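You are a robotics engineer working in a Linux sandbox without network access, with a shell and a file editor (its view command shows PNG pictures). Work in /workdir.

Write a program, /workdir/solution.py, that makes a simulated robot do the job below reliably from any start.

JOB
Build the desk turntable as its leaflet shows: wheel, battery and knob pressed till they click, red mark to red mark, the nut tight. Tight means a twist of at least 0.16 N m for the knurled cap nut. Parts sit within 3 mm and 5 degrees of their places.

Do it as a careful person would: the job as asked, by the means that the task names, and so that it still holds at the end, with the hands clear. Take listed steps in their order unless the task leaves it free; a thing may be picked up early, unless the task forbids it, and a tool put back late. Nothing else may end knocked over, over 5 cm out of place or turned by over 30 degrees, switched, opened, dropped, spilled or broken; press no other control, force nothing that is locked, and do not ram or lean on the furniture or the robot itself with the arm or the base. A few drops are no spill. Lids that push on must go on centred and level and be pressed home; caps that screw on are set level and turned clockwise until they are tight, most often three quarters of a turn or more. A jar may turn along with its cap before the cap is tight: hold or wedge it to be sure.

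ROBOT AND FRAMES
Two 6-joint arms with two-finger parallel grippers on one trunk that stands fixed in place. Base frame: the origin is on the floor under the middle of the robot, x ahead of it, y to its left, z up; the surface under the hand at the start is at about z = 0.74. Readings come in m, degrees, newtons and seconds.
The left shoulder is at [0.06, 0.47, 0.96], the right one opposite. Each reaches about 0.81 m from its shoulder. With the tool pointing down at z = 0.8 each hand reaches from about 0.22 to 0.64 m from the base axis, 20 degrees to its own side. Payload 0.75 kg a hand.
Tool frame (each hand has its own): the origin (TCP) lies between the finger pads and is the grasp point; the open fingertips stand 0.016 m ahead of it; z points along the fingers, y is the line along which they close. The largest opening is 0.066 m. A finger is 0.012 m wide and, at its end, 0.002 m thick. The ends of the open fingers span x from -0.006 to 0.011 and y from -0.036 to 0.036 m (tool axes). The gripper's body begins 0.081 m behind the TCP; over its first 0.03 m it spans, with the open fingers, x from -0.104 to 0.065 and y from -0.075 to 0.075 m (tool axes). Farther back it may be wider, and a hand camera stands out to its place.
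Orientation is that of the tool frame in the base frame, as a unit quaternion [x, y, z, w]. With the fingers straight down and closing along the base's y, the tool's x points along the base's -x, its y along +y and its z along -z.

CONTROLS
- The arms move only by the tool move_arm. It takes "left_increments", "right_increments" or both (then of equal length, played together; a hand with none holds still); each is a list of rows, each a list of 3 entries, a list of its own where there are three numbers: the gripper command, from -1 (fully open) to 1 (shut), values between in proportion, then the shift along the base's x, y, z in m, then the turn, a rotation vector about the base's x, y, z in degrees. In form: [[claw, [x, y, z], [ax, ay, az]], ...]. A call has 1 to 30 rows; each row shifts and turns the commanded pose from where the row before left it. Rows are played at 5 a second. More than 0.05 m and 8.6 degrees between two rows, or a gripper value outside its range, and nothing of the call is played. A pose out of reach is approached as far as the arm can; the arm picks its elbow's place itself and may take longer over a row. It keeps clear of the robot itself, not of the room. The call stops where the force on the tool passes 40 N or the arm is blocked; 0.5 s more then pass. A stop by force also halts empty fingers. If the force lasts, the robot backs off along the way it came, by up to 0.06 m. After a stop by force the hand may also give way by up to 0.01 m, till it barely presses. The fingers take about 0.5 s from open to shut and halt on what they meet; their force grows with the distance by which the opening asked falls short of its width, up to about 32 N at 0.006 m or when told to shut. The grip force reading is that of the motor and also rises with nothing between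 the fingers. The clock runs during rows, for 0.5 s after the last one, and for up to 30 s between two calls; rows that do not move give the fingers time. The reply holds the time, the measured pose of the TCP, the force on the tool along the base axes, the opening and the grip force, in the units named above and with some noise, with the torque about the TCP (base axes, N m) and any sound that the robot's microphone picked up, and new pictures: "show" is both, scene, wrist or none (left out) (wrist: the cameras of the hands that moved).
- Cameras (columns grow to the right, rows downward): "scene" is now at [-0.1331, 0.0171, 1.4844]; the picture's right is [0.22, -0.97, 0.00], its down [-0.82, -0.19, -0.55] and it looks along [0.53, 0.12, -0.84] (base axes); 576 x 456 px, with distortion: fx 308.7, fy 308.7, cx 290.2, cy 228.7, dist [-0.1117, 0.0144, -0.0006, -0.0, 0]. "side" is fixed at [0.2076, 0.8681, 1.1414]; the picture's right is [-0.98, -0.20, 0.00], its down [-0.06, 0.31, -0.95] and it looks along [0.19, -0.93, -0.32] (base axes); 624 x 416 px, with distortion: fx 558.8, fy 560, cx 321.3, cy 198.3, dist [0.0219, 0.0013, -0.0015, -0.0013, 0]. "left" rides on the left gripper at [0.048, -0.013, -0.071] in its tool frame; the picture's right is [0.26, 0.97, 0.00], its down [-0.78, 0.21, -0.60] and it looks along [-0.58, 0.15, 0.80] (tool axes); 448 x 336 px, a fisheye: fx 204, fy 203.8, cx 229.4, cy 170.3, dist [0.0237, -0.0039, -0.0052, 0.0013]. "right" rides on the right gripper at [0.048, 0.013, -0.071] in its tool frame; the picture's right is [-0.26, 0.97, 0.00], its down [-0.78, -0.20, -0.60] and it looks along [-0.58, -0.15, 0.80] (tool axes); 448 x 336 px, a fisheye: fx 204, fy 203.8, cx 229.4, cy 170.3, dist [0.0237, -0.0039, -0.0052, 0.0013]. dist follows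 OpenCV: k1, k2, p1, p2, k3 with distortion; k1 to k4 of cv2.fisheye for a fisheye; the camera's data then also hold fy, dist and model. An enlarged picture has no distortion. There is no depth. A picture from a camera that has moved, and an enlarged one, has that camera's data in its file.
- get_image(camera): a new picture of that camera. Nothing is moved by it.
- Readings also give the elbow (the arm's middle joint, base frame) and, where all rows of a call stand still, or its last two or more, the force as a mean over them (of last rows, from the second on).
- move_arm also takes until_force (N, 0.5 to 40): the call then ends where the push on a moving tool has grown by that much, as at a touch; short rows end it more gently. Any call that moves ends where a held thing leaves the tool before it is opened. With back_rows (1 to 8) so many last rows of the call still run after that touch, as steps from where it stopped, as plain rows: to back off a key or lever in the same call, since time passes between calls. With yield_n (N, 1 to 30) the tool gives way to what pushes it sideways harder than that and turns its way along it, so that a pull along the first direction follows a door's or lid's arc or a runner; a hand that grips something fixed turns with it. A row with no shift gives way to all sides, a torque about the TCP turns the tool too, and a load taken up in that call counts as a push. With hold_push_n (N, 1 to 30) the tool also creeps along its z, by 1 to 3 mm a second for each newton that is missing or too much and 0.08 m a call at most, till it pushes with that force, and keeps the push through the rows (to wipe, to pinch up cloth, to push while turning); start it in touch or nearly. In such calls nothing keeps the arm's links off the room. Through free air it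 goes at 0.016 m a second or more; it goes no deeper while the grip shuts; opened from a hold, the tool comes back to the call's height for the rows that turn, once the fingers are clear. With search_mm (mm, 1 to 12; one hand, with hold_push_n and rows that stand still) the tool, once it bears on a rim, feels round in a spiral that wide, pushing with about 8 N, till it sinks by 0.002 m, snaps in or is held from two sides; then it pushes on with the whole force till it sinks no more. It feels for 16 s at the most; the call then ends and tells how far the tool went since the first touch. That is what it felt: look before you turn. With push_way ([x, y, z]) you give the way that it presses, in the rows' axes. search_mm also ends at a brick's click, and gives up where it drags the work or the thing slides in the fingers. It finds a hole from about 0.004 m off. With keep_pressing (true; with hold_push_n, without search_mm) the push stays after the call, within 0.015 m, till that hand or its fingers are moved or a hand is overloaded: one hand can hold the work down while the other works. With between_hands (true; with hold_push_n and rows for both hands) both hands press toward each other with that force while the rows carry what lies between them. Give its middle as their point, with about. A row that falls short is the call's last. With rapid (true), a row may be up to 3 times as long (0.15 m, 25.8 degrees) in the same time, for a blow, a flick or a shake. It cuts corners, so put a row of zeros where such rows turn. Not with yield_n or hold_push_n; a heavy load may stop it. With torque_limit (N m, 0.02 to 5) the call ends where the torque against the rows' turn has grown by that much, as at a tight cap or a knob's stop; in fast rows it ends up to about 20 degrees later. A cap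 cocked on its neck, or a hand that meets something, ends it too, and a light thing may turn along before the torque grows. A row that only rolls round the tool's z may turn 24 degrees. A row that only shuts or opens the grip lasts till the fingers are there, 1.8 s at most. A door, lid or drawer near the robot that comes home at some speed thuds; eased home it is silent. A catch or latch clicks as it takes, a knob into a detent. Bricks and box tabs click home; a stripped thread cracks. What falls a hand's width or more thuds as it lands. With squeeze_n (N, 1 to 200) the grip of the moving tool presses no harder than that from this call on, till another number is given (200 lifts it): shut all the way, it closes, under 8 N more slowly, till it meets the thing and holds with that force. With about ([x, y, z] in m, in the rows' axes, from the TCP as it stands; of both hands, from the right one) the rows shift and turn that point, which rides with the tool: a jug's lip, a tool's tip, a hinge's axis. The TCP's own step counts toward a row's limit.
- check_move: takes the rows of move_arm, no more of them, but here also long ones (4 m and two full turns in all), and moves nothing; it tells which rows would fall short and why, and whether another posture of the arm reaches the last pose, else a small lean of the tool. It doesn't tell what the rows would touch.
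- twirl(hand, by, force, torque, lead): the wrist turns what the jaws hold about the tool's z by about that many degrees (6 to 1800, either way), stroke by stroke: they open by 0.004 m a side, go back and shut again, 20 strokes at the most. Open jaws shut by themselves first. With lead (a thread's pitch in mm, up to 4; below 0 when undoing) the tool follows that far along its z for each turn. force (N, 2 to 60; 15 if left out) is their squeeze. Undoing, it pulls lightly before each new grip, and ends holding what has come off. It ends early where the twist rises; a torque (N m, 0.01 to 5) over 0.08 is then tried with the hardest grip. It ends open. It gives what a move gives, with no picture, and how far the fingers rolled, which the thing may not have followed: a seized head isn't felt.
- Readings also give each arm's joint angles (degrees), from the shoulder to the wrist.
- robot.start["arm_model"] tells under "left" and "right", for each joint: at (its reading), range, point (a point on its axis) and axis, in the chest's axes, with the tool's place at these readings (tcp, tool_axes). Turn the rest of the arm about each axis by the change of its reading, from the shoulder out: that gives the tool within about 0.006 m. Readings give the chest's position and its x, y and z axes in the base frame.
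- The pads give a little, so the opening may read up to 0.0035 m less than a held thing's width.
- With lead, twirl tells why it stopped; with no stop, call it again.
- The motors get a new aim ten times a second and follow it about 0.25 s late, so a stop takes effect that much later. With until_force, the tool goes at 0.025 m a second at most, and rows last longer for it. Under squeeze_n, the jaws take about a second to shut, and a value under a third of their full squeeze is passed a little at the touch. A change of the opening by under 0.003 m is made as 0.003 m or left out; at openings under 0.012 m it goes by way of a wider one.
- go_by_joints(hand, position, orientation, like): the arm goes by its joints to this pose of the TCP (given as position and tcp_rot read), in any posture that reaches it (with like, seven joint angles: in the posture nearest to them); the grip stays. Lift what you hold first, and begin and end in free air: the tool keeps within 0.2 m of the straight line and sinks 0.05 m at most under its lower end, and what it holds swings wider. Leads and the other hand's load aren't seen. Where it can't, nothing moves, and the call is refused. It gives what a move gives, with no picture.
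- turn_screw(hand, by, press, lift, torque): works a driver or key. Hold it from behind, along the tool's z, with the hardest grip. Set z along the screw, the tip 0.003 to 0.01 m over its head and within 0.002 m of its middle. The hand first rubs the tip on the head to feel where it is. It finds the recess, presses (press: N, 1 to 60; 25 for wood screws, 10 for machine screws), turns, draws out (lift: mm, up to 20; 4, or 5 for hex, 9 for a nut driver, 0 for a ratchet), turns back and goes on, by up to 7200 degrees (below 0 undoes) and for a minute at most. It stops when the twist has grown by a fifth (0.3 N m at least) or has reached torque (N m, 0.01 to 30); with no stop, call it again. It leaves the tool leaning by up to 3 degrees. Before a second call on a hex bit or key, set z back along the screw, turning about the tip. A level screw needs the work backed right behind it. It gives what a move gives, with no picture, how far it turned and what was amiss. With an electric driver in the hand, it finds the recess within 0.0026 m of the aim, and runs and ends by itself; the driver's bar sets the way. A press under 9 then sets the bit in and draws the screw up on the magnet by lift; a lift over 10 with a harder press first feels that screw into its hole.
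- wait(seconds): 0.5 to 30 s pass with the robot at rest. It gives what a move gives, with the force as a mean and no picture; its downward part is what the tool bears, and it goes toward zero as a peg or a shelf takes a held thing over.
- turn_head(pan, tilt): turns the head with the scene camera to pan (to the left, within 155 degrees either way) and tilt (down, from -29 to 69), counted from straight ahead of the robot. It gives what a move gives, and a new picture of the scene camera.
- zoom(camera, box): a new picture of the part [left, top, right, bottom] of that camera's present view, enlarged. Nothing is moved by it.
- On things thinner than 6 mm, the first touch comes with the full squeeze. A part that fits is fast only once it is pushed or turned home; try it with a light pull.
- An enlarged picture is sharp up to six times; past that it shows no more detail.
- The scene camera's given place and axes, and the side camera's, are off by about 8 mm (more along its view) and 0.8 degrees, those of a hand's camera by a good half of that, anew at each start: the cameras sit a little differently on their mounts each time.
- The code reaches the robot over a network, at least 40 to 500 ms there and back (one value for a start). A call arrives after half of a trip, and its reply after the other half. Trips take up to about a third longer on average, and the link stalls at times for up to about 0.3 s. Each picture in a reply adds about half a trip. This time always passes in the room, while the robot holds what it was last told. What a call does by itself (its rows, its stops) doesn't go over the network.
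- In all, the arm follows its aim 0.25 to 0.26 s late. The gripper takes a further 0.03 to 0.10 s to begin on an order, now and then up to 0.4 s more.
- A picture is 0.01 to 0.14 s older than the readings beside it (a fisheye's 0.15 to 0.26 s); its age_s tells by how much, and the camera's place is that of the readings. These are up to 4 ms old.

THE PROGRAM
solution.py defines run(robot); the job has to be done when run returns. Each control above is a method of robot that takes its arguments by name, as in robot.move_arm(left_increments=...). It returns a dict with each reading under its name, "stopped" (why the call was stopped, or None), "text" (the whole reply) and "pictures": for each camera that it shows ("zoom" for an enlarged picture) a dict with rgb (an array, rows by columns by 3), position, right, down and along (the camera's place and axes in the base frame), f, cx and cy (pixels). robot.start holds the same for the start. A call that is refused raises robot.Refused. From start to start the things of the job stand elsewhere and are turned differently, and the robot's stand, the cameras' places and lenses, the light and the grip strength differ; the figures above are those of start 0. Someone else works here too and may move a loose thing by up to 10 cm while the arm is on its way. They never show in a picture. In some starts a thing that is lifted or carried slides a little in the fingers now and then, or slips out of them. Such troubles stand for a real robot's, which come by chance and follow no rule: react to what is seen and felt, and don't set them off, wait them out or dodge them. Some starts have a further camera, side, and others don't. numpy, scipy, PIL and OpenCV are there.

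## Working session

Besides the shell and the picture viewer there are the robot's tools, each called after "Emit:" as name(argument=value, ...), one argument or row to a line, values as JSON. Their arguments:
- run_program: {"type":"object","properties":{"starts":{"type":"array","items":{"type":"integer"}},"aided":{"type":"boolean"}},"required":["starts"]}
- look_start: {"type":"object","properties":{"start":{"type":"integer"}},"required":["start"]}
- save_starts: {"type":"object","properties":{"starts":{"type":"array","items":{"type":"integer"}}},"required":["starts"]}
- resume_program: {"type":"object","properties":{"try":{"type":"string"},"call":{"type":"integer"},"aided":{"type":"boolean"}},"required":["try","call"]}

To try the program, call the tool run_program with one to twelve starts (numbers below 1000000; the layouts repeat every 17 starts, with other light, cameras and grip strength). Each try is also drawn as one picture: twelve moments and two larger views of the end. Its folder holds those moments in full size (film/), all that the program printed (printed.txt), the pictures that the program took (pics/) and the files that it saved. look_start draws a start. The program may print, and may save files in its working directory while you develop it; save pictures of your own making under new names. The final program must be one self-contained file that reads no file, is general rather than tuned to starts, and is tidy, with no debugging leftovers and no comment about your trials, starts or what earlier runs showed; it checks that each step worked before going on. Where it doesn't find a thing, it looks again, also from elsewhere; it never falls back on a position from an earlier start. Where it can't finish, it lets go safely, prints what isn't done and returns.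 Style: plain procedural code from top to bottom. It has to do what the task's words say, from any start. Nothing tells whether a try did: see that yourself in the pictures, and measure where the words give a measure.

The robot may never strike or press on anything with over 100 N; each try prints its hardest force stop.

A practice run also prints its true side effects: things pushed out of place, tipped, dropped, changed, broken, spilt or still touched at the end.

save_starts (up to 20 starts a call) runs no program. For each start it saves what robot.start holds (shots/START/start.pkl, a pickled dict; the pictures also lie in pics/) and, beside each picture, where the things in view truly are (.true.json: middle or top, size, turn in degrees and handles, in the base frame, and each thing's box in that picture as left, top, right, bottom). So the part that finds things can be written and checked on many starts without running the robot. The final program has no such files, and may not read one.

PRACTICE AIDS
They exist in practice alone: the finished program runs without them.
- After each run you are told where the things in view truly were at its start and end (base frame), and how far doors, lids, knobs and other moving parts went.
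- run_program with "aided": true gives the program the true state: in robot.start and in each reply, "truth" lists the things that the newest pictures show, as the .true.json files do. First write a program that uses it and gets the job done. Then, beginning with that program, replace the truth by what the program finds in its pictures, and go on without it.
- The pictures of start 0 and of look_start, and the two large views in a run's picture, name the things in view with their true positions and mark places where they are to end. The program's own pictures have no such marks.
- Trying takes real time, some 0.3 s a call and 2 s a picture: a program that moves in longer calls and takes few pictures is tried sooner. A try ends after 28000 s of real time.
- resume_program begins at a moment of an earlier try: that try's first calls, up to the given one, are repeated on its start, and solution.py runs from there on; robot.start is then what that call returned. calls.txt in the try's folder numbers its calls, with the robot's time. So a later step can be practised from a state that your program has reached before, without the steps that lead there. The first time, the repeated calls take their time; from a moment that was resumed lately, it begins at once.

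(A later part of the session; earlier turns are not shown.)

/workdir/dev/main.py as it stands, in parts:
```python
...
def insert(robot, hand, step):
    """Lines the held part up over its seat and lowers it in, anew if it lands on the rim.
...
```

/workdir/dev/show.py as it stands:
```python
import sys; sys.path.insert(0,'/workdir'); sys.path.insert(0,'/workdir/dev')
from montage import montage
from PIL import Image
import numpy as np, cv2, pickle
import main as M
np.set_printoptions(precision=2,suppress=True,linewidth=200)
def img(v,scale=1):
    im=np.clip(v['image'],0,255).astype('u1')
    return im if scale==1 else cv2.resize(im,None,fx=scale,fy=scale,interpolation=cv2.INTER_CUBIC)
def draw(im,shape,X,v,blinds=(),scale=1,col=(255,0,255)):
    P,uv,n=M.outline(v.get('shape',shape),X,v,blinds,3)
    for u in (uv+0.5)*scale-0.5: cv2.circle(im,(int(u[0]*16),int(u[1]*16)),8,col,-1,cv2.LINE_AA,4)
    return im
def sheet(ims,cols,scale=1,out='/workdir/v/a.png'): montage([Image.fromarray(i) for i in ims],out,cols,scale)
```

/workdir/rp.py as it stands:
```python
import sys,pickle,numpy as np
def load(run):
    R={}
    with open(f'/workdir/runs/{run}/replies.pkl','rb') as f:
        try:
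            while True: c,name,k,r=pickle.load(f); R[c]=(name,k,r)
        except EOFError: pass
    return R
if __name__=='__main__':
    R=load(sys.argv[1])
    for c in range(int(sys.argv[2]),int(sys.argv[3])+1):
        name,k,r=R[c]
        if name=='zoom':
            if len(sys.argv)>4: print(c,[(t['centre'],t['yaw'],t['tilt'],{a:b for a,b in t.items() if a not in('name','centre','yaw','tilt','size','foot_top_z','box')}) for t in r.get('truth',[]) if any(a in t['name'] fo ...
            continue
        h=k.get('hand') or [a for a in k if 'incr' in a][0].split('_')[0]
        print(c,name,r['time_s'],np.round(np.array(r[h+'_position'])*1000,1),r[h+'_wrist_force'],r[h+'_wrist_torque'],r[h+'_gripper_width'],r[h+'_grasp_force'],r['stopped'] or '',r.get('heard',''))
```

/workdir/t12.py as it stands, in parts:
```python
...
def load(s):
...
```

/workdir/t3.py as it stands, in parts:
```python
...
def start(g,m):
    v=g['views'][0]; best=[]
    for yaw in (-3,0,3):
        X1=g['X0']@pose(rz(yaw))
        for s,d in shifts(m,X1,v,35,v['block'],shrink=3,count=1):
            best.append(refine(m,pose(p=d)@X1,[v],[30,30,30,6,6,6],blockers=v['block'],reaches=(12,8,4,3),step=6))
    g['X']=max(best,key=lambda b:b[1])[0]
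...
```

View /workdir/v/a.png

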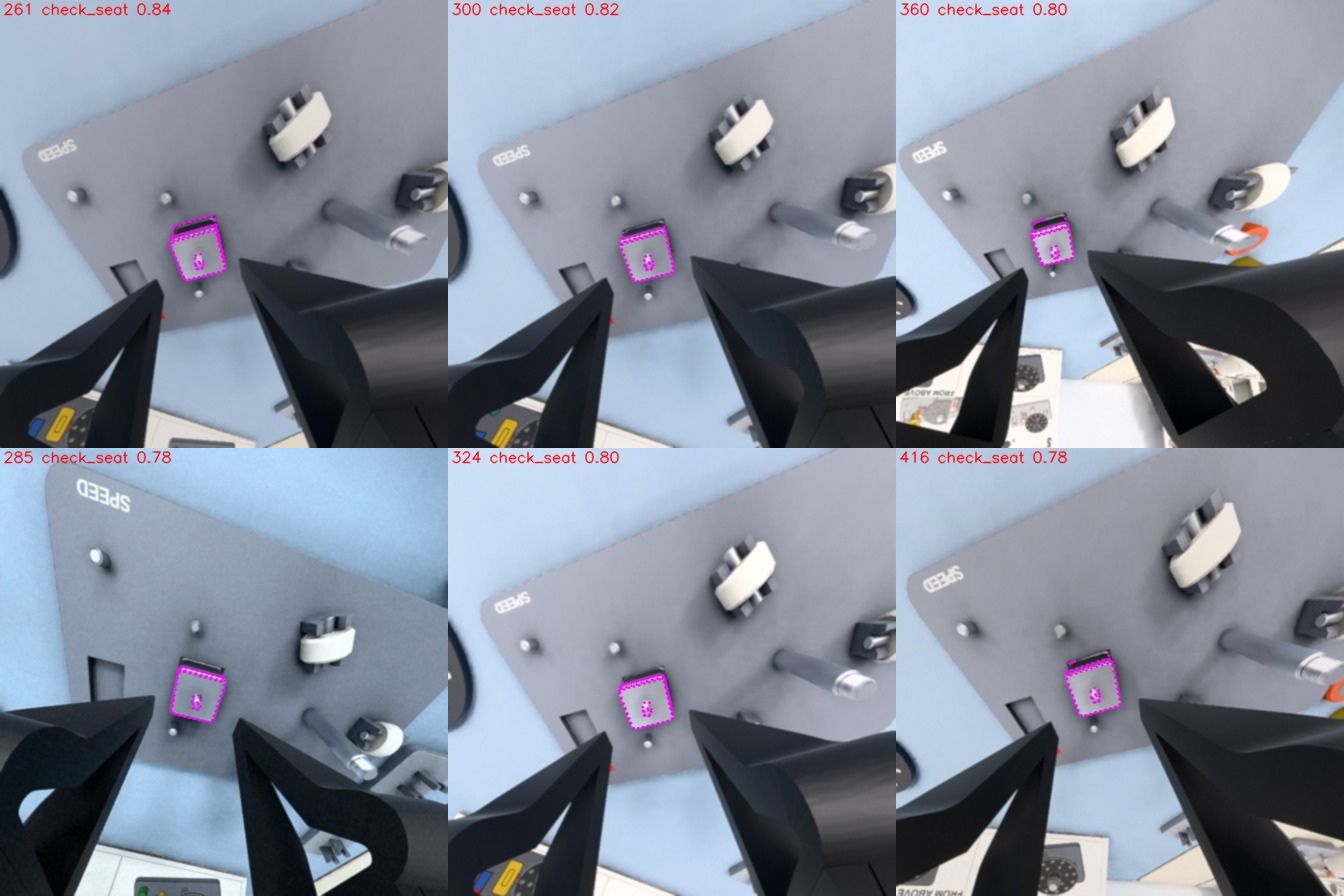

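```bash
cd /workdir && W=150 ./lg 017_start5 300 375 | head -70
```

```text
300 glide err[-0. 1.7 -1. 0.3 -0.1 0. ] F[ 2. 3.7 -3.6]
301 find_base <-20.0,-43.3,29.5 t90.0 y-60> -> . [[0.79]] <387.3,-127.5,740.7 t0.1 y-88>
301 check_seat 2 -> (<343.3,-109.0,770.8 t88.3 y27> True) [[0.62]] [-0.1 -0. 0.6 1. -1.5 -0.5]
301 mount 
301 advance 
302 glide err[-1.2 -0.4 -2.1 0. 0.3 -0.1] F[ 0. -0.6 -3.9]
306 survey missing []
306 plan motor -> {hand=right width=28 pick=<637.2,-23.5,768.9 t45.6 y-131> put=<382.7,-168.0,775.7 t44.9 y-178> place=None cost=6.16} 
306 advance motor 3
306 pick motor <388.6,-167.8,748.2 t0.1 y-88> None
306 plan motor None -> {hand=right width=28 pick=<637.2,-23.5,768.9 t45.6 y-131> put=<382.7,-168.0,775.7 t44.9 y-178> place=None cost=6.16} 
307 travel err[-1.7 0.9 -3.3 -0.2 0.3 0.1] F[2.2 1.1 2.2]
308 inspect motor -> 0.36 [[0.73]] <641.9,-18.8,740.1 t0.3 y51>
309 glide err[-1.6 -2.3 -3.1 -0.1 0.3 0.1] F[-6.3 -4.1 2.7]
310 glide err[-1.9 -2.3 -3.6 -0.1 0.4 -0. ] F[-9.2 -6.7 2. ]
311 glide err[-1.6 -0.4 -1.3 0. 0.1 -0. ] F[-9.9 -6.4 2.5]
311 settle err[-1.6 -0.4 -1.3 0. 0.1 -0. ] F[-9.9 -6.4 2.5]
312 <<  row 2 (row 2: joint 2 at its end (1 is at the shoulder); short by 0.007 m and 0.0 degrees)
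312 glide err[-1.5 -0.3 20.8 -0. 0.1 0.1] F[-9.4 -6.7 3.3]
313 glide err[-2.2 -0.7 18.9 -0.1 0.3 0.1] F[-11.2 -6.6 3. ]
313 settle err[-2.2 -0.7 18.9 -0.1 0.3 0.1] F[-11.2 -6.6 3. ]
314 set_jaws 0 5 w4.2
315 set_jaws 41.00 4 w41.2
316 glide err[-2.3 0. 3.5 -0.9 0.7 -0.3] F[ 2.8 1.4 -3.9]
316 pick 
316 advance 
317 glide err[-2.3 -1.1 3.3 -0.8 0.6 -0.1] F[ 0.1 -0.8 -2.9]
320 survey missing []
320 plan motor -> {hand=right width=28 pick=<636.0,-26.3,764.1 t45.1 y51> put=<379.2,-168.1,772.2 t44.9 y2> place=None cost=6.91} 
320 advance motor 3
320 pick motor <388.6,-167.8,748.2 t0.1 y-88> None
320 plan motor None -> {hand=right width=28 pick=<636.0,-26.3,764.1 t45.1 y51> put=<379.2,-168.1,772.2 t44.9 y2> place=None cost=6.91} 
322 travel err[-3.5 1.2 -4.4 -0.2 0.2 0. ] F[2. 1.2 1.7]
323 inspect motor -> 0.59 [[0.77]] <639.8,-14.3,740.2 t0.5 y42>
324 glide err[-2.7 -0.2 -6.9 -0.2 0.5 0. ] F[4.1 3.2 1.1]
325 glide err[-0.8 -0.2 -1. -0.2 -0. 0.1] F[-1.6 -0.2 -3.3]
325 settle err[-0.8 -0.2 -1. -0.2 -0. 0.1] F[-1.6 -0.2 -3.3]
326 glide err[ 1.1 1.8 6.9 0.4 -0.4 0.1] F[ 0.5 -0.4 2.7]
327 glide err[-2.5 -0.5 -2.2 -0.1 0.3 0.1] F[-10.3 -7.6 2.4]
327 settle err[-2.5 -0.5 -2.2 -0.1 0.3 0.1] F[-10.3 -7.6 2.4]
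328 set_jaws 0 5 w27.3
328 pick -> {hand=right width=28 pick=<632.7,-20.9,763.5 t45.4 y41> put=<379.2,-168.1,772.2 t44.9 y2> place=None cost=6.91 pose=<639.8,-14.3,739.6 t0.
329 glide err[-0.1 -0.6 -6.4 -0.2 0.6 -0. ] F[12.9 9.3 -7.2]
332 travel err[ 2.7 4.4 2.8 0.6 -0.3 -0.5] F[-2.4 -3.7 1.6]
332 mount 3
332 insert 3
333 find_held [[0.68]] [-7.3 -0.2 24.1] z[ 39.9 0.4 -41.1] w27.3
334 find_base <40.3,0.0,7.5 t0.0 y0> -> . [[0.78]] <386.8,-127.2,740.5 t0.2 y-88>
335 glide err[ 2.4 4.5 2.5 0.7 -0.3 -0.3] F[0.5 2.7 1.4]
336 glide err[ 1. 2.1 1. 0.5 -0.3 -0. ] F[ 2.1 3.4 -2.2]
337 glide err[-0.4 -0.2 -0.2 -0.2 0.1 -0.1] F[ 0.5 1.9 -3.1]
337 settle err[-0.4 -0.2 -0.2 -0.2 0.1 -0.1] F[ 0.5 1.9 -3.1]
338 glide err[ 2.8 4. 6.1 0.6 -0.6 0.1] F[-4.7 -5.7 8. ]
339 glide err[ 1.1 0.7 -1.5 -0.4 0. 0.1] F[ 2.3 4.5 -6.9]
340 find_held [[0.7]] [-7.4 0.2 24.1] z[ 39.9 -0.4 -41.1] w27.3
341 find_base <40.3,0.0,7.5 t0.0 y0> -> . [[0.77]] <386.7,-127.5,740.2 t0.2 y-88>
342 glide err[ 1. 2.2 0.9 -0.1 0.2 -0. ] F[-0.1 0.6 1.6]
343 glide err[ 1.9 0.8 0.9 0.4 -0.5 -0.1] F[ 1.5 2.5 -1.6]
344 glide err[ 0.1 -0.1 -0.4 0.1 0. -0.1] F[ 1.5 3.1 -4.7]
344 settle err[ 0.1 -0.1 -0.4 0.1 0. -0.1] F[ 1.5 3.1 -4.7]
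345 glide err[ 1.7 2.5 6.1 0.7 -0.5 -0.2] F[-8. -8. 13.2]
346 glide err[-1.5 -1.6 -3.1 -0.1 0.2 -0. ] F[ 2. 4.1 -6.9]
347 find_held [[0.7]] [-7.4 0.4 24.2] z[ 39.9 -0.7 -41.1] w27.3
348 find_base <40.3,0.0,7.5 t0.0 y0> -> . [[0.76]] <386.9,-127.5,739.9 t0.2 y-88>
349 glide err[-0.8 0. 0.6 -0.2 0.1 -0.1] F[-2.8 -4.4 1.3]
350 glide err[-0.5 0.5 0.7 -0. -0.2 -0.1] F[-0.2 0.9 0.9]
351 glide err[ 1.5 0.1 0.5 0.2 -0. 0.5] F[ 0.5 2.3 -1.2]
352 glide err[ 1. 0.1 0.2 0. -0.2 -0.2] F[-1.9 -4.4 2.7]
353 glide err[-0.5 -0.4 -0.6 -0.1 0.1 -0. ] F[ 1.8 4.1 -3.5]
354 glide err[ 0.5 -1. -0.5 -0.1 0.1 -0. ] F[-2.7 -1.5 -1. ]
```

```bash
cd /workdir && python3 rp.py 017_start5 333 356 motor 'turntable base' | grep '\[(' | cut -c1-200; ./mo 3 1 runs/017_start5/ov/0340_find_held.jpg runs/017_start5/ov/0341_find_base.jpg runs/017_start5/ov/0347_find_held.jpg; W=150 ./lg 017_start5 375 470 'find_held|find_base|insert|set_down|check_seat|plan' | head -60
```

```text
333 [([0.389, -0.127, 0.781], -88.0, 0, {}), ([0.396, -0.161, 0.794], 91.0, 0, {})]
334 [([0.389, -0.127, 0.781], -88.0, 0, {}), ([0.396, -0.161, 0.794], 91.0, 0, {})]
340 [([0.389, -0.127, 0.781], -88.0, 0, {}), ([0.391, -0.165, 0.782], 92.0, 2, {})]
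341 [([0.389, -0.127, 0.781], -88.0, 0, {}), ([0.391, -0.165, 0.782], 92.0, 2, {})]
347 [([0.389, -0.127, 0.781], -88.0, 0, {}), ([0.389, -0.167, 0.78], 92.0, 1, {})]
348 [([0.389, -0.127, 0.781], -88.0, 0, {}), ([0.389, -0.167, 0.78], 92.0, 1, {})]
378 find_held [[0.69]] [-7.4 0.4 24.1] z[ 40. -0.8 -41. ] w27.3
379 find_base <40.3,0.0,7.5 t0.0 y0> -> . [[0.75]] <387.0,-127.4,739.8 t0.3 y-88>
383 find_held [[0.68]] [-7.4 0.4 24.1] z[ 40. -0.8 -41. ] w27.3
384 find_base <40.3,0.0,7.5 t0.0 y0> -> . [[0.77]] <386.9,-127.5,739.8 t0.2 y-88>
388 find_held [[0.71]] [-7.3 0.2 23.5] z[ 40.1 -0. -40.9] w26.9
389 find_base <40.3,0.0,7.5 t0.0 y0> -> . [[0.76]] <386.7,-127.8,739.7 t0.3 y-88>
394 find_held [[0.7]] [-7.3 0.2 23.1] z[ 40.5 -0.3 -40.5] w26.9
395 find_base <40.3,0.0,7.5 t0.0 y0> -> . [[0.76]] <386.7,-127.2,739.8 t0.2 y-88>
404 find_held [[0.7]] [-7.3 0.2 23. ] z[ 40.5 -0.2 -40.5] w26.9
405 find_base <40.3,0.0,7.5 t0.0 y0> -> . [[0.78]] <387.0,-127.5,739.7 t0.3 y-88>
410 find_held [[0.69]] [-7.3 0.3 23. ] z[ 40.5 -0.5 -40.5] w26.9
411 find_base <40.3,0.0,7.5 t0.0 y0> -> . [[0.77]] <386.8,-127.7,739.9 t0.3 y-88>
416 find_held [[0.7]] [-7.3 0.3 23. ] z[ 40.5 -0.5 -40.5] w26.9
417 find_base <40.3,0.0,7.5 t0.0 y0> -> . [[0.79]] <386.7,-127.3,740.0 t0.3 y-88>
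422 find_held [[0.69]] [-7.3 0.3 23. ] z[ 40.5 -0.5 -40.5] w26.9
423 find_base <40.3,0.0,7.5 t0.0 y0> -> . [[0.76]] <387.0,-127.5,739.9 t0.3 y-88>
428 insert 
434 set_down <398.0,100.0,740.0 t0.0 y30>
435 find_held [[0.67]] [-6.1 -0.4 24.5] z[ 41.7 0.9 -39.3] w26.9
438 set_down 
442 plan motor -> {hand=right width=28 pick=<391.4,96.2,766.3 t30.0 y30> put=<395.9,-167.5,773.7 t29.7 y-178> place=None cost=2.32} 
442 plan motor None -> {hand=right width=28 pick=<391.4,96.2,766.3 t30.0 y30> put=<395.9,-167.5,773.7 t29.7 y-178> place=None cost=2.32} 
454 insert 3
455 find_held [[0.6]] [-8.3 0.1 27.1] z[ 29.4 -0.1 -49.2] w27.3
456 find_base <40.3,0.0,7.5 t0.0 y0> -> . [[0.73]] <386.5,-128.3,740.6 t0.2 y-88>
465 find_held [[0.59]] [-8.3 0.1 27.1] z[ 29.4 -0.1 -49.2] w27.3
466 find_base <40.3,0.0,7.5 t0.0 y0> -> . [[0.72]] <386.7,-128.3,740.8 t0.2 y-88>
```

View /workdir/v/a.png

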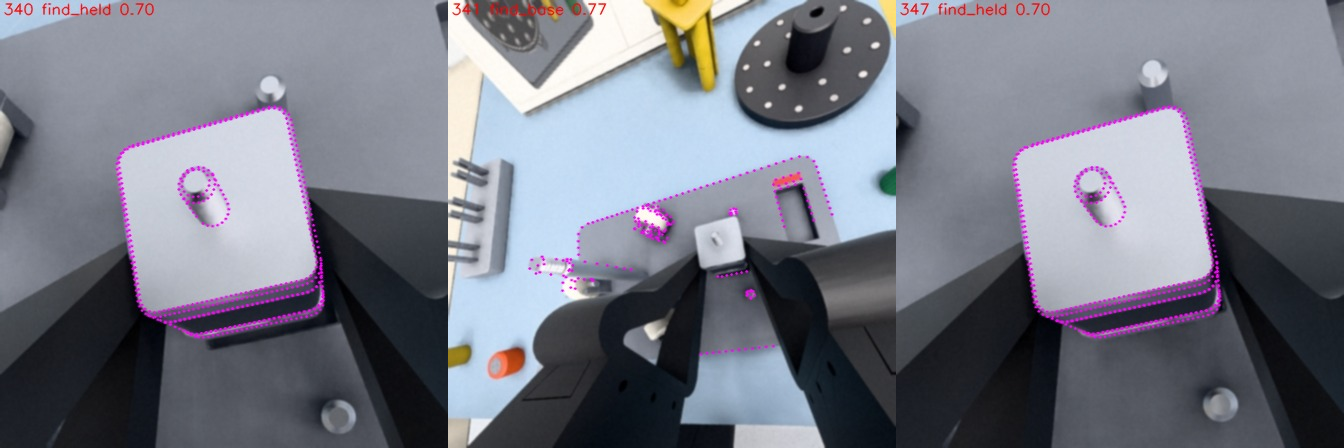

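```bash
cd /workdir && python3 -c "
import pickle,glob
s=pickle.load(open(sorted(glob.glob('shots/*/start.pkl'))[0],'rb'))
for j in s['arm_model']['right']['joints'] if 'joints' in s['arm_model']['right'] else s['arm_model']['right']: print(j)
"; python3 st.py 017 | tail -22; W=170 ./lg 017_start7 270 380 'plan|find_held|glide|insert' | head -40
```

```text
at
range
point
axis
slides
tcp
tool_axes
  motor 53 [0.57 0.59 0.59 0.6  0.61 0.66] 0.73
  battery 3 [0.74 0.84 0.84] 0.84
  roller 80 [0.38 0.66 0.68 0.69 0.71 0.71] 0.83
  guard 6 [0.61 0.67 0.7  0.88 0.88 0.92] 0.79
  knob 6 [0.76 0.76 0.79 0.81 0.82 0.91] 0.8
  nut 13 [0.57 0.65 0.68 0.69 0.73 0.75] 0.75
  wheel 22 [0.62 0.62 0.63 0.63 0.64 0.71] 0.74
  platter 27 [0.69 0.7  0.71 0.71 0.71 0.72] 0.75
base [0.   0.   0.   0.   0.   0.   0.   0.   0.58 0.63] 0.73
seat
  roller 57 q 0.58 xy [0.81 1.1  1.14] z [-1.   -0.44  0.2   1.04  1.8 ] ang [2.22 2.28 2.38]
  motor 14 q 0.69 xy [1.66 2.16 3.2 ] z [-2.1  -1.42  0.2   0.77  1.  ] ang [4.79 4.85 5.01]
  bearing 19 q 0.82 xy [0.76 0.81 1.1 ] z [-0.4  -0.2   0.3   1.82  2.5 ] ang [1.2  1.28 2.45]
  wheel 9 q 0.79 xy [0.42 0.51 0.8 ] z [-0.2  -0.12  0.2   0.34  0.5 ] ang [0.67 0.82 0.94]
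  platter 8 q 0.88 xy [0.45 0.45 0.51] z [-0.9  -0.9  -0.75 -0.31 -0.1 ] ang [0.36 0.41 0.41]
pecks
  roller {-14: 2, 1: 29, 13: 1}
  motor {-14: 1, 1: 8, 2: 1, 3: 1, 4: 2, 5: 1, 6: 1}
  bearing {1: 10}
  wheel {1: 6, 2: 1, 5: 1, 6: 1}
  platter {-1: 8, 1: 7, 3: 1}
  nut {1: 8}
270 glide err[-0.6 0.3 4.2 -0.1 -0.1 -0.3] F[-1.8 3.2 10.5]
271 glide err[-1.2 1.2 -2. 0.3 0.2 -0.5] F[ 1.5 -1.7 -4.4]
272 find_held [[0.88]] [-0. -0.5 11. ] z[33.6 46. -6.1] w21.2
274 glide err[-0.8 1.3 -1.2 0.1 -0. -0.1] F[-5.6 8.8 1.4]
275 glide err[-0.8 0.9 -1.3 0.6 0.3 -0.3] F[-6.3 10.2 0.2]
276 glide err[ 0.2 -1. -1.6 -0.1 0.1 -0.1] F[ 6.5 -10.8 -2.7]
277 glide err[-0.3 1. -2.1 0.1 0.1 0.1] F[ 4. -5.4 -3.8]
278 glide err[ 0.1 0.7 -0.5 0.1 0.1 0.1] F[-2.1 3.1 -2.7]
279 glide err[ 1. -0.3 -0.2 -0.2 -0.1 0.1] F[ 1.8 -3.4 -1.6]
280 glide err[ 1.3 -0.5 4.5 -0.3 -0.6 0.2] F[ 1. -0.2 8.6]
281 glide err[ 0.7 0.6 -0.4 0.2 -0.1 0.2] F[-0.1 1.8 -4.9]
282 find_held [[0.89]] [-0. -0.5 10.9] z[33.6 46. -6.1] w21.2
284 glide err[ 0.4 0.5 -0.1 0. -0.3 0.1] F[ 1.8 -2.9 2.3]
285 glide err[ 0.1 0. 2.8 0.1 -0.1 -0.1] F[-5.9 11.5 1. ]
286 glide err[-1.1 -0.7 -2. -0.1 0.2 -0.1] F[ 2.6 -3.7 2.1]
287 glide err[-0.6 1.4 -1.4 0.4 0. -0.2] F[ 5.6 -7.8 -3.7]
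288 glide err[ 1.4 -3.5 3.5 -0.5 -0.3 0. ] F[-2.9 4.5 -2.6]
289 glide err[-0.3 0. -1.8 -0. 0. 0.2] F[ 5. -8.9 -1.8]
290 glide err[-0. 0.2 4.7 0.1 -0. 0.1] F[-7.1 10.5 4.9]
291 glide err[-0.1 0.5 0.3 0.1 0.2 -0. ] F[ 1. -2.9 -3.5]
292 find_held [[0.88]] [-0.1 -0.5 11. ] z[33.7 45.9 -6.1] w21.2
294 glide err[-0.1 -0. 2.5 -0.3 -0.1 0.2] F[-6.9 10.6 1.1]
295 glide err[ 0.3 0.5 2.5 -0.1 -0.1 -0.2] F[-3.2 5.8 1.5]
296 glide err[ 0.4 0.3 0.1 -0. -0.1 0.2] F[-3.5 6.3 1.8]
297 glide err[ 0.5 -0.9 4.5 -0.1 -0. 0.1] F[-2.3 3.1 9.3]
298 glide err[-1.7 2. -4. 0.8 0.3 -0. ] F[ 0.7 -0.7 -4. ]
299 find_held [[0.86]] [-0.1 -0.5 11. ] z[33.7 45.9 -6.1] w21.2
301 glide err[-0.7 -0.8 -0.5 -0.2 -0.1 -0.1] F[-6.2 7.7 2. ]
302 glide err[-0.9 0.3 -0.6 -0. 0.1 0. ] F[-0.6 0.7 -0.7]
303 glide err[-0.3 1. -0.5 0.1 0.1 0. ] F[-2.6 3.7 1.1]
304 glide err[ 0.5 1.2 0.2 0.3 -0. -0. ] F[-5.1 9.4 -0.1]
305 glide err[ 0.9 -0. 0.4 0. -0.1 0.1] F[ 2.9 -5.3 -1.4]
306 glide err[ 0.7 0.2 0.3 0. -0.1 0.1] F[ 3.5 -6.1 -0.3]
307 glide err[-0.2 -0.4 4.5 -0.2 0. 0.1] F[ 0.5 0. 12.4]
308 glide err[-1.2 1.1 -3.2 0.3 0.4 -0.1] F[-0.1 0.7 -4.2]
309 find_held [[0.86]] [-0.1 -0.5 11. ] z[33.7 45.9 -6.1] w21.2
311 glide err[-1.3 1. -0.5 0.2 0.3 0. ] F[-6.8 10.7 1.2]
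312 glide err[ 0.8 -1.1 1.4 -0.3 -0.1 -0. ] F[-4.9 7.3 0.4]
313 glide err[-0.7 1.5 -1.8 0.2 0.2 0.1] F[-1.3 2.2 -0.6]
314 glide err[ 1. -1. 2.7 -0.1 -0.2 -0. ] F[-5.2 8.6 0.8]
```

```bash
cd /workdir && python3 -c "
import pickle,glob
s=pickle.load(open(sorted(glob.glob('shots/*/start.pkl'))[0],'rb'))
print(s['arm_model']['right']['range'])
"; W=190 ./lg 017_start7 225 272 'plan|find_held|inspect|insert|set_jaws' | head; W=190 ./lg 017_start11 175 215 'plan|find_held|inspect|insert|set_jaws' | head -12; grep -c "" /dev/null; ls runs/017_start7/ov | sed -n '/027/p'; ls runs/017_start11/ov | sed -n '/02[0-2]/p'
```

```text
[[-175.0, 175.0], [-104.0, 70.0], [0.0, 0.0], [2.0, 178.0], [-175.0, 175.0], [-105.0, 126.0], [-175.0, 175.0]]
226 insert -> <383.2,39.5,782.0 t30.8 y180> 
229 set_jaws 37.00 4 w36.6
235 plan roller 1 -> {hand=left width=25.40 pick=<429.5,221.2,762.5 t7.5 y122> put=<307.6,-1.8,779.6 t37.5 y150> place=None cost=6.56} 
235 plan roller 1 None -> {hand=left width=25.40 pick=<429.5,221.2,762.5 t7.5 y122> put=<307.6,-1.8,779.6 t37.5 y150> place=None cost=6.56} 
237 inspect roller 1 -> 1.70 [[0.75, 0.75]] <428.4,225.4,753.1 t89.9 y-85>
237 plan roller 1 None -> {hand=left width=25.40 pick=<428.5,224.3,764.3 t7.5 y92> put=<314.8,-6.5,780.0 t9.3 y120> place=None cost=15.16} 
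239 inspect roller 1 -> 1.20 [[0.77, 0.76]] <428.3,225.9,753.0 t89.7 y-149>
242 set_jaws 0 5 w21.2
244 insert 2
245 find_held [[0.38]] [ 2.3 -0.8 7.9] z[28.9 49.4 -2. ] w21.2
176 inspect roller 1 -> 0.69 [[0.81, 0.78]] <660.9,229.4,751.6 t41.1 y-132>
181 set_jaws 0 5 w23.5
184 insert 2
185 find_held [[0.74]] [ 1.6 -0. 9.4] z[-49.8 -27.8 -5.7] w23.5
195 find_held [[0.77]] [ 1.7 -0. 9.3] z[-49.7 -27.9 -5.8] w23.5
203 find_held [[0.8]] [ 1.7 -0. 9.2] z[-49.7 -28. -5.8] w23.5
208 find_held [[0.79]] [ 1.7 -0. 9.2] z[-49.6 -28.1 -5.8] w23.5
215 find_held [[0.8]] [ 1.6 -0. 9.3] z[-49.6 -28.1 -5.8] w23.5
0
0272_find_held.jpg
0273_find_base.jpg
0203_find_held.jpg
0204_find_base.jpg
0208_find_held.jpg
0209_find_base.jpg
0215_find_held.jpg
0216_find_base.jpg
0223_find_held.jpg
0224_find_base.jpg
```

```bash
cd /workdir && ./mo 3 1 runs/017_start7/ov/0239_inspect.jpg runs/017_start7/ov/0272_find_held.jpg runs/017_start7/ov/0273_find_base.jpg runs/017_start11/ov/0176_inspect.jpg runs/017_start11/ov/0203_find_held.jpg runs/017_start11/ov/0204_find_base.jpg; W=190 ./lg 017_start11 165 180 'plan'
```

```text
174 plan roller 1 -> {hand=left width=25.40 pick=<656.2,239.5,759.9 t53.8 y97> put=<335.5,-2.9,779.4 t7.5 y-85> place=None cost=18.25} 
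174 plan roller 1 None -> {hand=left width=25.40 pick=<656.2,239.5,759.9 t53.8 y97> put=<335.5,-2.9,779.4 t7.5 y-85> place=None cost=18.25} 
```

View /workdir/v/a.png

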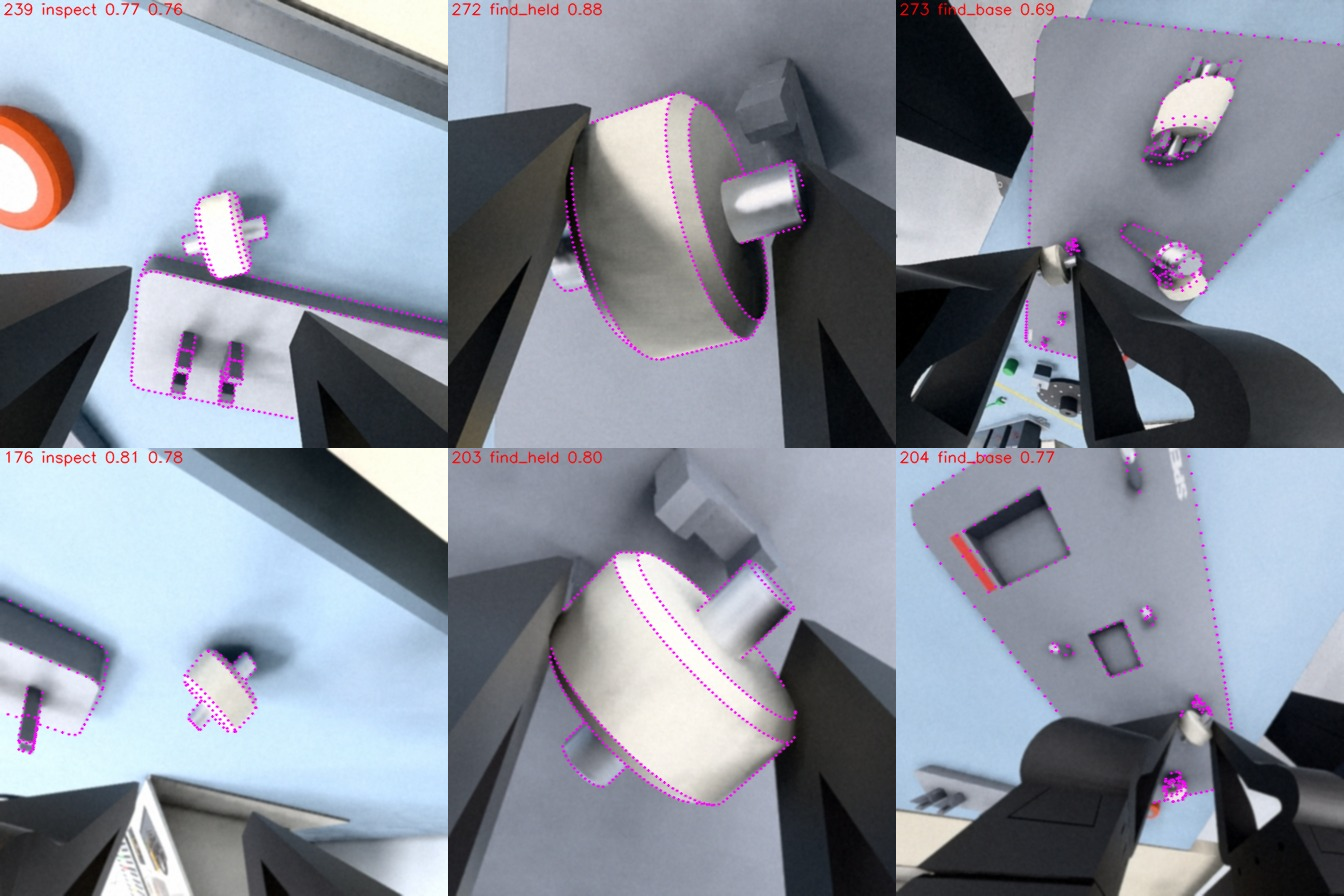

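```bash
cd /workdir && W=200 ./lg 017_start3 0 9999 'platter|<<' | cut -c1-220 | head -30; for s in 0 2 5 7 8 10 11 14 16; do W=200 ./lg 017_start$s 0 9999 'plan platter None' | tail -1 | cut -c1-150; done
```

```text
204 << move_arm stopped in row 22 (left hand): the held thing the tool; 
214 plan platter . -> {hand=left width=36 pick=<450.4,-142.9,770.6 t45.0 y122> put=<554.0,210.0,769.5 t45.0 y90> place=<554.0,204.0,740.0 t0.0 y0> cost=7.74} 
214 advance platter 6 <381.2,117.7,740.1 t0.2 y-76> .
214 pick platter <370.6,161.4,781.5 t0.2 y-76> .
214 plan platter . -> {hand=left width=36 pick=<450.4,-142.9,770.6 t45.0 y122> put=<554.0,210.0,769.5 t45.0 y90> place=<554.0,204.0,740.0 t0.0 y0> cost=7.74} 
219 inspect platter -> 2.22 [[0.82]] <455.5,-146.8,740.3 t0.2 y3>
226 << move_arm stopped in row 6 (left hand): the arm was blocked; 
227 << move_arm stopped in row 6 (left hand): the arm was blocked; 
228 << go_by_joints stopped (left hand): the force on the tool passed its limit at 40 N (the readings are from after the stop); 
231 survey missing ['platter']
232 <<  row 2 (row 2: joint 2 at its end (1 is at the shoulder); short by 0.046 m and 5.0 degrees) | stops so far: 3, the hardest at 40 N
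233 << move_arm stopped in row 8 (left hand): the force on the tool passed its limit at 40 N (the readings are from after the stop); 
235 << move_arm None stops so far: 4, the hardest at 40 N
236 << move_arm None stops so far: 4, the hardest at 40 N
237 << move_arm None stops so far: 4, the hardest at 40 N
238 << move_arm None stops so far: 4, the hardest at 40 N
239 << move_arm None stops so far: 4, the hardest at 40 N
240 << go_by_joints None stops so far: 4, the hardest at 40 N
245 << move_arm None stops so far: 4, the hardest at 40 N
247 << move_arm None stops so far: 4, the hardest at 40 N
248 << move_arm None stops so far: 4, the hardest at 40 N
249 << move_arm None stops so far: 4, the hardest at 40 N
250 << move_arm None stops so far: 4, the hardest at 40 N
251 << move_arm None stops so far: 4, the hardest at 40 N
254 << move_arm None stops so far: 4, the hardest at 40 N
255 << move_arm None stops so far: 4, the hardest at 40 N
256 << move_arm None stops so far: 4, the hardest at 40 N
257 << move_arm None stops so far: 4, the hardest at 40 N
258 << move_arm None stops so far: 4, the hardest at 40 N
259 << move_arm None stops so far: 4, the hardest at 40 N
295 plan platter None -> {hand=right width=36 pick=<571.4,-270.5,768.9 t7.5 y-166> put=<367.7,-84.9,810.9 t7.4 y-118> place=None cost=0.07} 
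557 plan platter None -> {hand=right width=36 pick=<577.7,-272.4,769.4 t6.9 y-167> put=<386.1,-81.5,811.0 t7.7 y-133> place=None cost=0.07} 
502 plan platter None -> {hand=right width=36 pick=<522.6,-238.2,768.8 t14.9 y-167> put=<336.4,39.6,812.2 t14.9 y-120> place=None cost=0.28} 
429 plan platter None -> {hand=right width=36 pick=<536.3,-313.5,768.9 t0.3 y-148> put=<385.7,-67.0,811.5 t0.1 y-132> place=None cost=0.00} 
325 plan platter None -> {hand=right width=36 pick=<542.9,-265.9,768.8 t0.9 y179> put=<328.7,-5.1,811.2 t0.2 y-150> place=None cost=0.04} 
501 plan platter None -> {hand=right width=36 pick=<558.8,-257.3,769.2 t14.6 y-166> put=<357.3,40.0,812.1 t15.0 y-115> place=None cost=0.32} 
496 plan platter None -> {hand=right width=36 pick=<554.3,-203.3,768.7 t7.5 y-161> put=<347.8,-21.4,812.4 t7.6 y-120> place=None cost=0.09} 
416 plan platter None -> {hand=right width=36 pick=<533.5,-302.5,769.1 t0.8 y-133> put=<351.3,-81.3,810.5 t0.1 y-139> place=None cost=0.00} 
```

```bash
cd /workdir && python3 rp.py 017_start3 221 228 | cut -c1-150; python3 - <<'E'
import sys; sys.path.insert(0,'/workdir/dev')
import main as M, numpy as np, rp
np.set_printoptions(precision=1,suppress=True,linewidth=200)
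R=rp.load('017_start3')
for c in range(222,229):
    r=R[c][2]
    if 'left_joint angles' in r: print(c,r['left_joint angles'], r['text'].split('\n')[0][:200])
E
python3 t12.py 2>&1 | grep -o "^[0-9]* \[.*\] [0-9.]*\| pla [^w]*nut\|platter[^a-z]*[lr][^a-z]*" | paste -s | sed 's/\t\([0-9]* \[\)/\n\1/g' | cut -c1-200
```

```text
221 move_arm 406.7 [ 436.6 -150.2  787.2] [-3.8, 5.3, -2.7] [-0.16, -0.13, -0.01] 0.0486 0.1  
222 move_arm 408.3 [ 439.2 -150.8  789.4] [0.8, -1.6, -3.1] [-0.12, -0.1, 0.0] 0.0486 0.0  
223 move_arm 410.3 [ 437.7 -150.5  768. ] [-6.5, 9.7, 2.4] [0.21, 0.1, 0.01] 0.0486 0.0  
224 move_arm 412.3 [ 437.4 -151.   768. ] [-7.3, 11.2, 3.4] [0.17, -0.09, 0.02] 0.0351 33.2  
225 move_arm 413.9 [ 435.7 -147.6  772.1] [8.1, -14.8, -7.6] [-0.13, -0.11, -0.02] 0.0348 32.6  
226 move_arm 415.8 [ 428.5 -132.9  770.9] [-1.7, 3.1, -1.2] [-0.11, -0.04, 0.0] 0.0346 32.7 stopped in row 6 (left hand): the arm was blocked; the com
227 move_arm 417.7 [ 426.1 -125.9  785. ] [2.6, -5.7, -0.8] [0.18, 0.13, 0.03] 0.0346 31.4 stopped in row 6 (left hand): the arm was blocked; the comm
228 go_by_joints 419.4 [502.6  27.2 793.8] [-8.2, 2.5, -0.3] [0.39, 0.03, 0.04] 0.0346 32.3 stopped (left hand): the force on the tool passed its limi
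222 [59.0, 67.3, 0.0, 40.5, -3.3, 27.0, -1.8] time_s: 408.3
223 [59.0, 69.7, 0.0, 39.5, -2.8, 25.9, -2.7] time_s: 410.3
224 [58.9, 69.8, 0.0, 39.4, -2.0, 25.8, -3.7] time_s: 412.3
225 [58.9, 68.5, 0.0, 40.9, -1.9, 26.5, -3.8] time_s: 413.9
226 [58.9, 67.4, 0.0, 40.0, -1.8, 35.6, -3.8] time_s: 415.8
227 [58.9, 66.8, 0.0, 36.8, -2.1, 43.4, -3.5] time_s: 417.7
228 [45.5, 54.8, 0.0, 54.9, -1.8, 51.5, -2.5] time_s: 419.4
0 [540.  70.] -> [475. 195.] 0.8	 pla r15>15(6)* l30>30(2) nut
1 [500.  32.] -> [340.  15.] 0.0	 pla r15>15(0) nut
2 [534.  -6.] -> [355. -75.] 0.4	 pla r7>7(0) nut
3 [493. 116.] -> [460. 195.] 0.5	 pla l45>45(5) nut
4 [566.   9.] -> [340.  15.] 0.1	 pla r15>15(0) nut
5 [517.  10.] -> [ 400. -120.] 0.4	 pla r7>7(0) nut
6 [537.   7.] -> [340.  15.] 0.0	 pla r15>15(0) nut
7 [523. -15.] -> [325.   0.] 0.1	 pla r15>15(0) nut
8 [544. -74.] -> [ 400. -120.] 0.1	 pla r0>0(0) nut
9 [484.  -9.] -> [385.   0.] 1.0	 pla r15>15(1) nut
10 [556. -20.] -> [340.  15.] 0.0	 pla r15>15(0) nut
11 [560.  -1.] -> [355. -75.] 0.0	 pla r0>0(0) nut
12 [543.   2.] -> [340.   0.] 0.1	 pla r7>7(0) nut
13 [551. -27.] -> [340. -30.] 0.5	 pla r7>7(0) nut
14 [548. -17.] -> [400.   0.] 2.6	 pla r7>7(0) nut
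15 [473.  35.] -> [385.  60.] 1.2	 pla r30>30(2) nut
16 [536. -21.] -> [ 370. -120.] 0.0	 pla r0>0(0) nut
```

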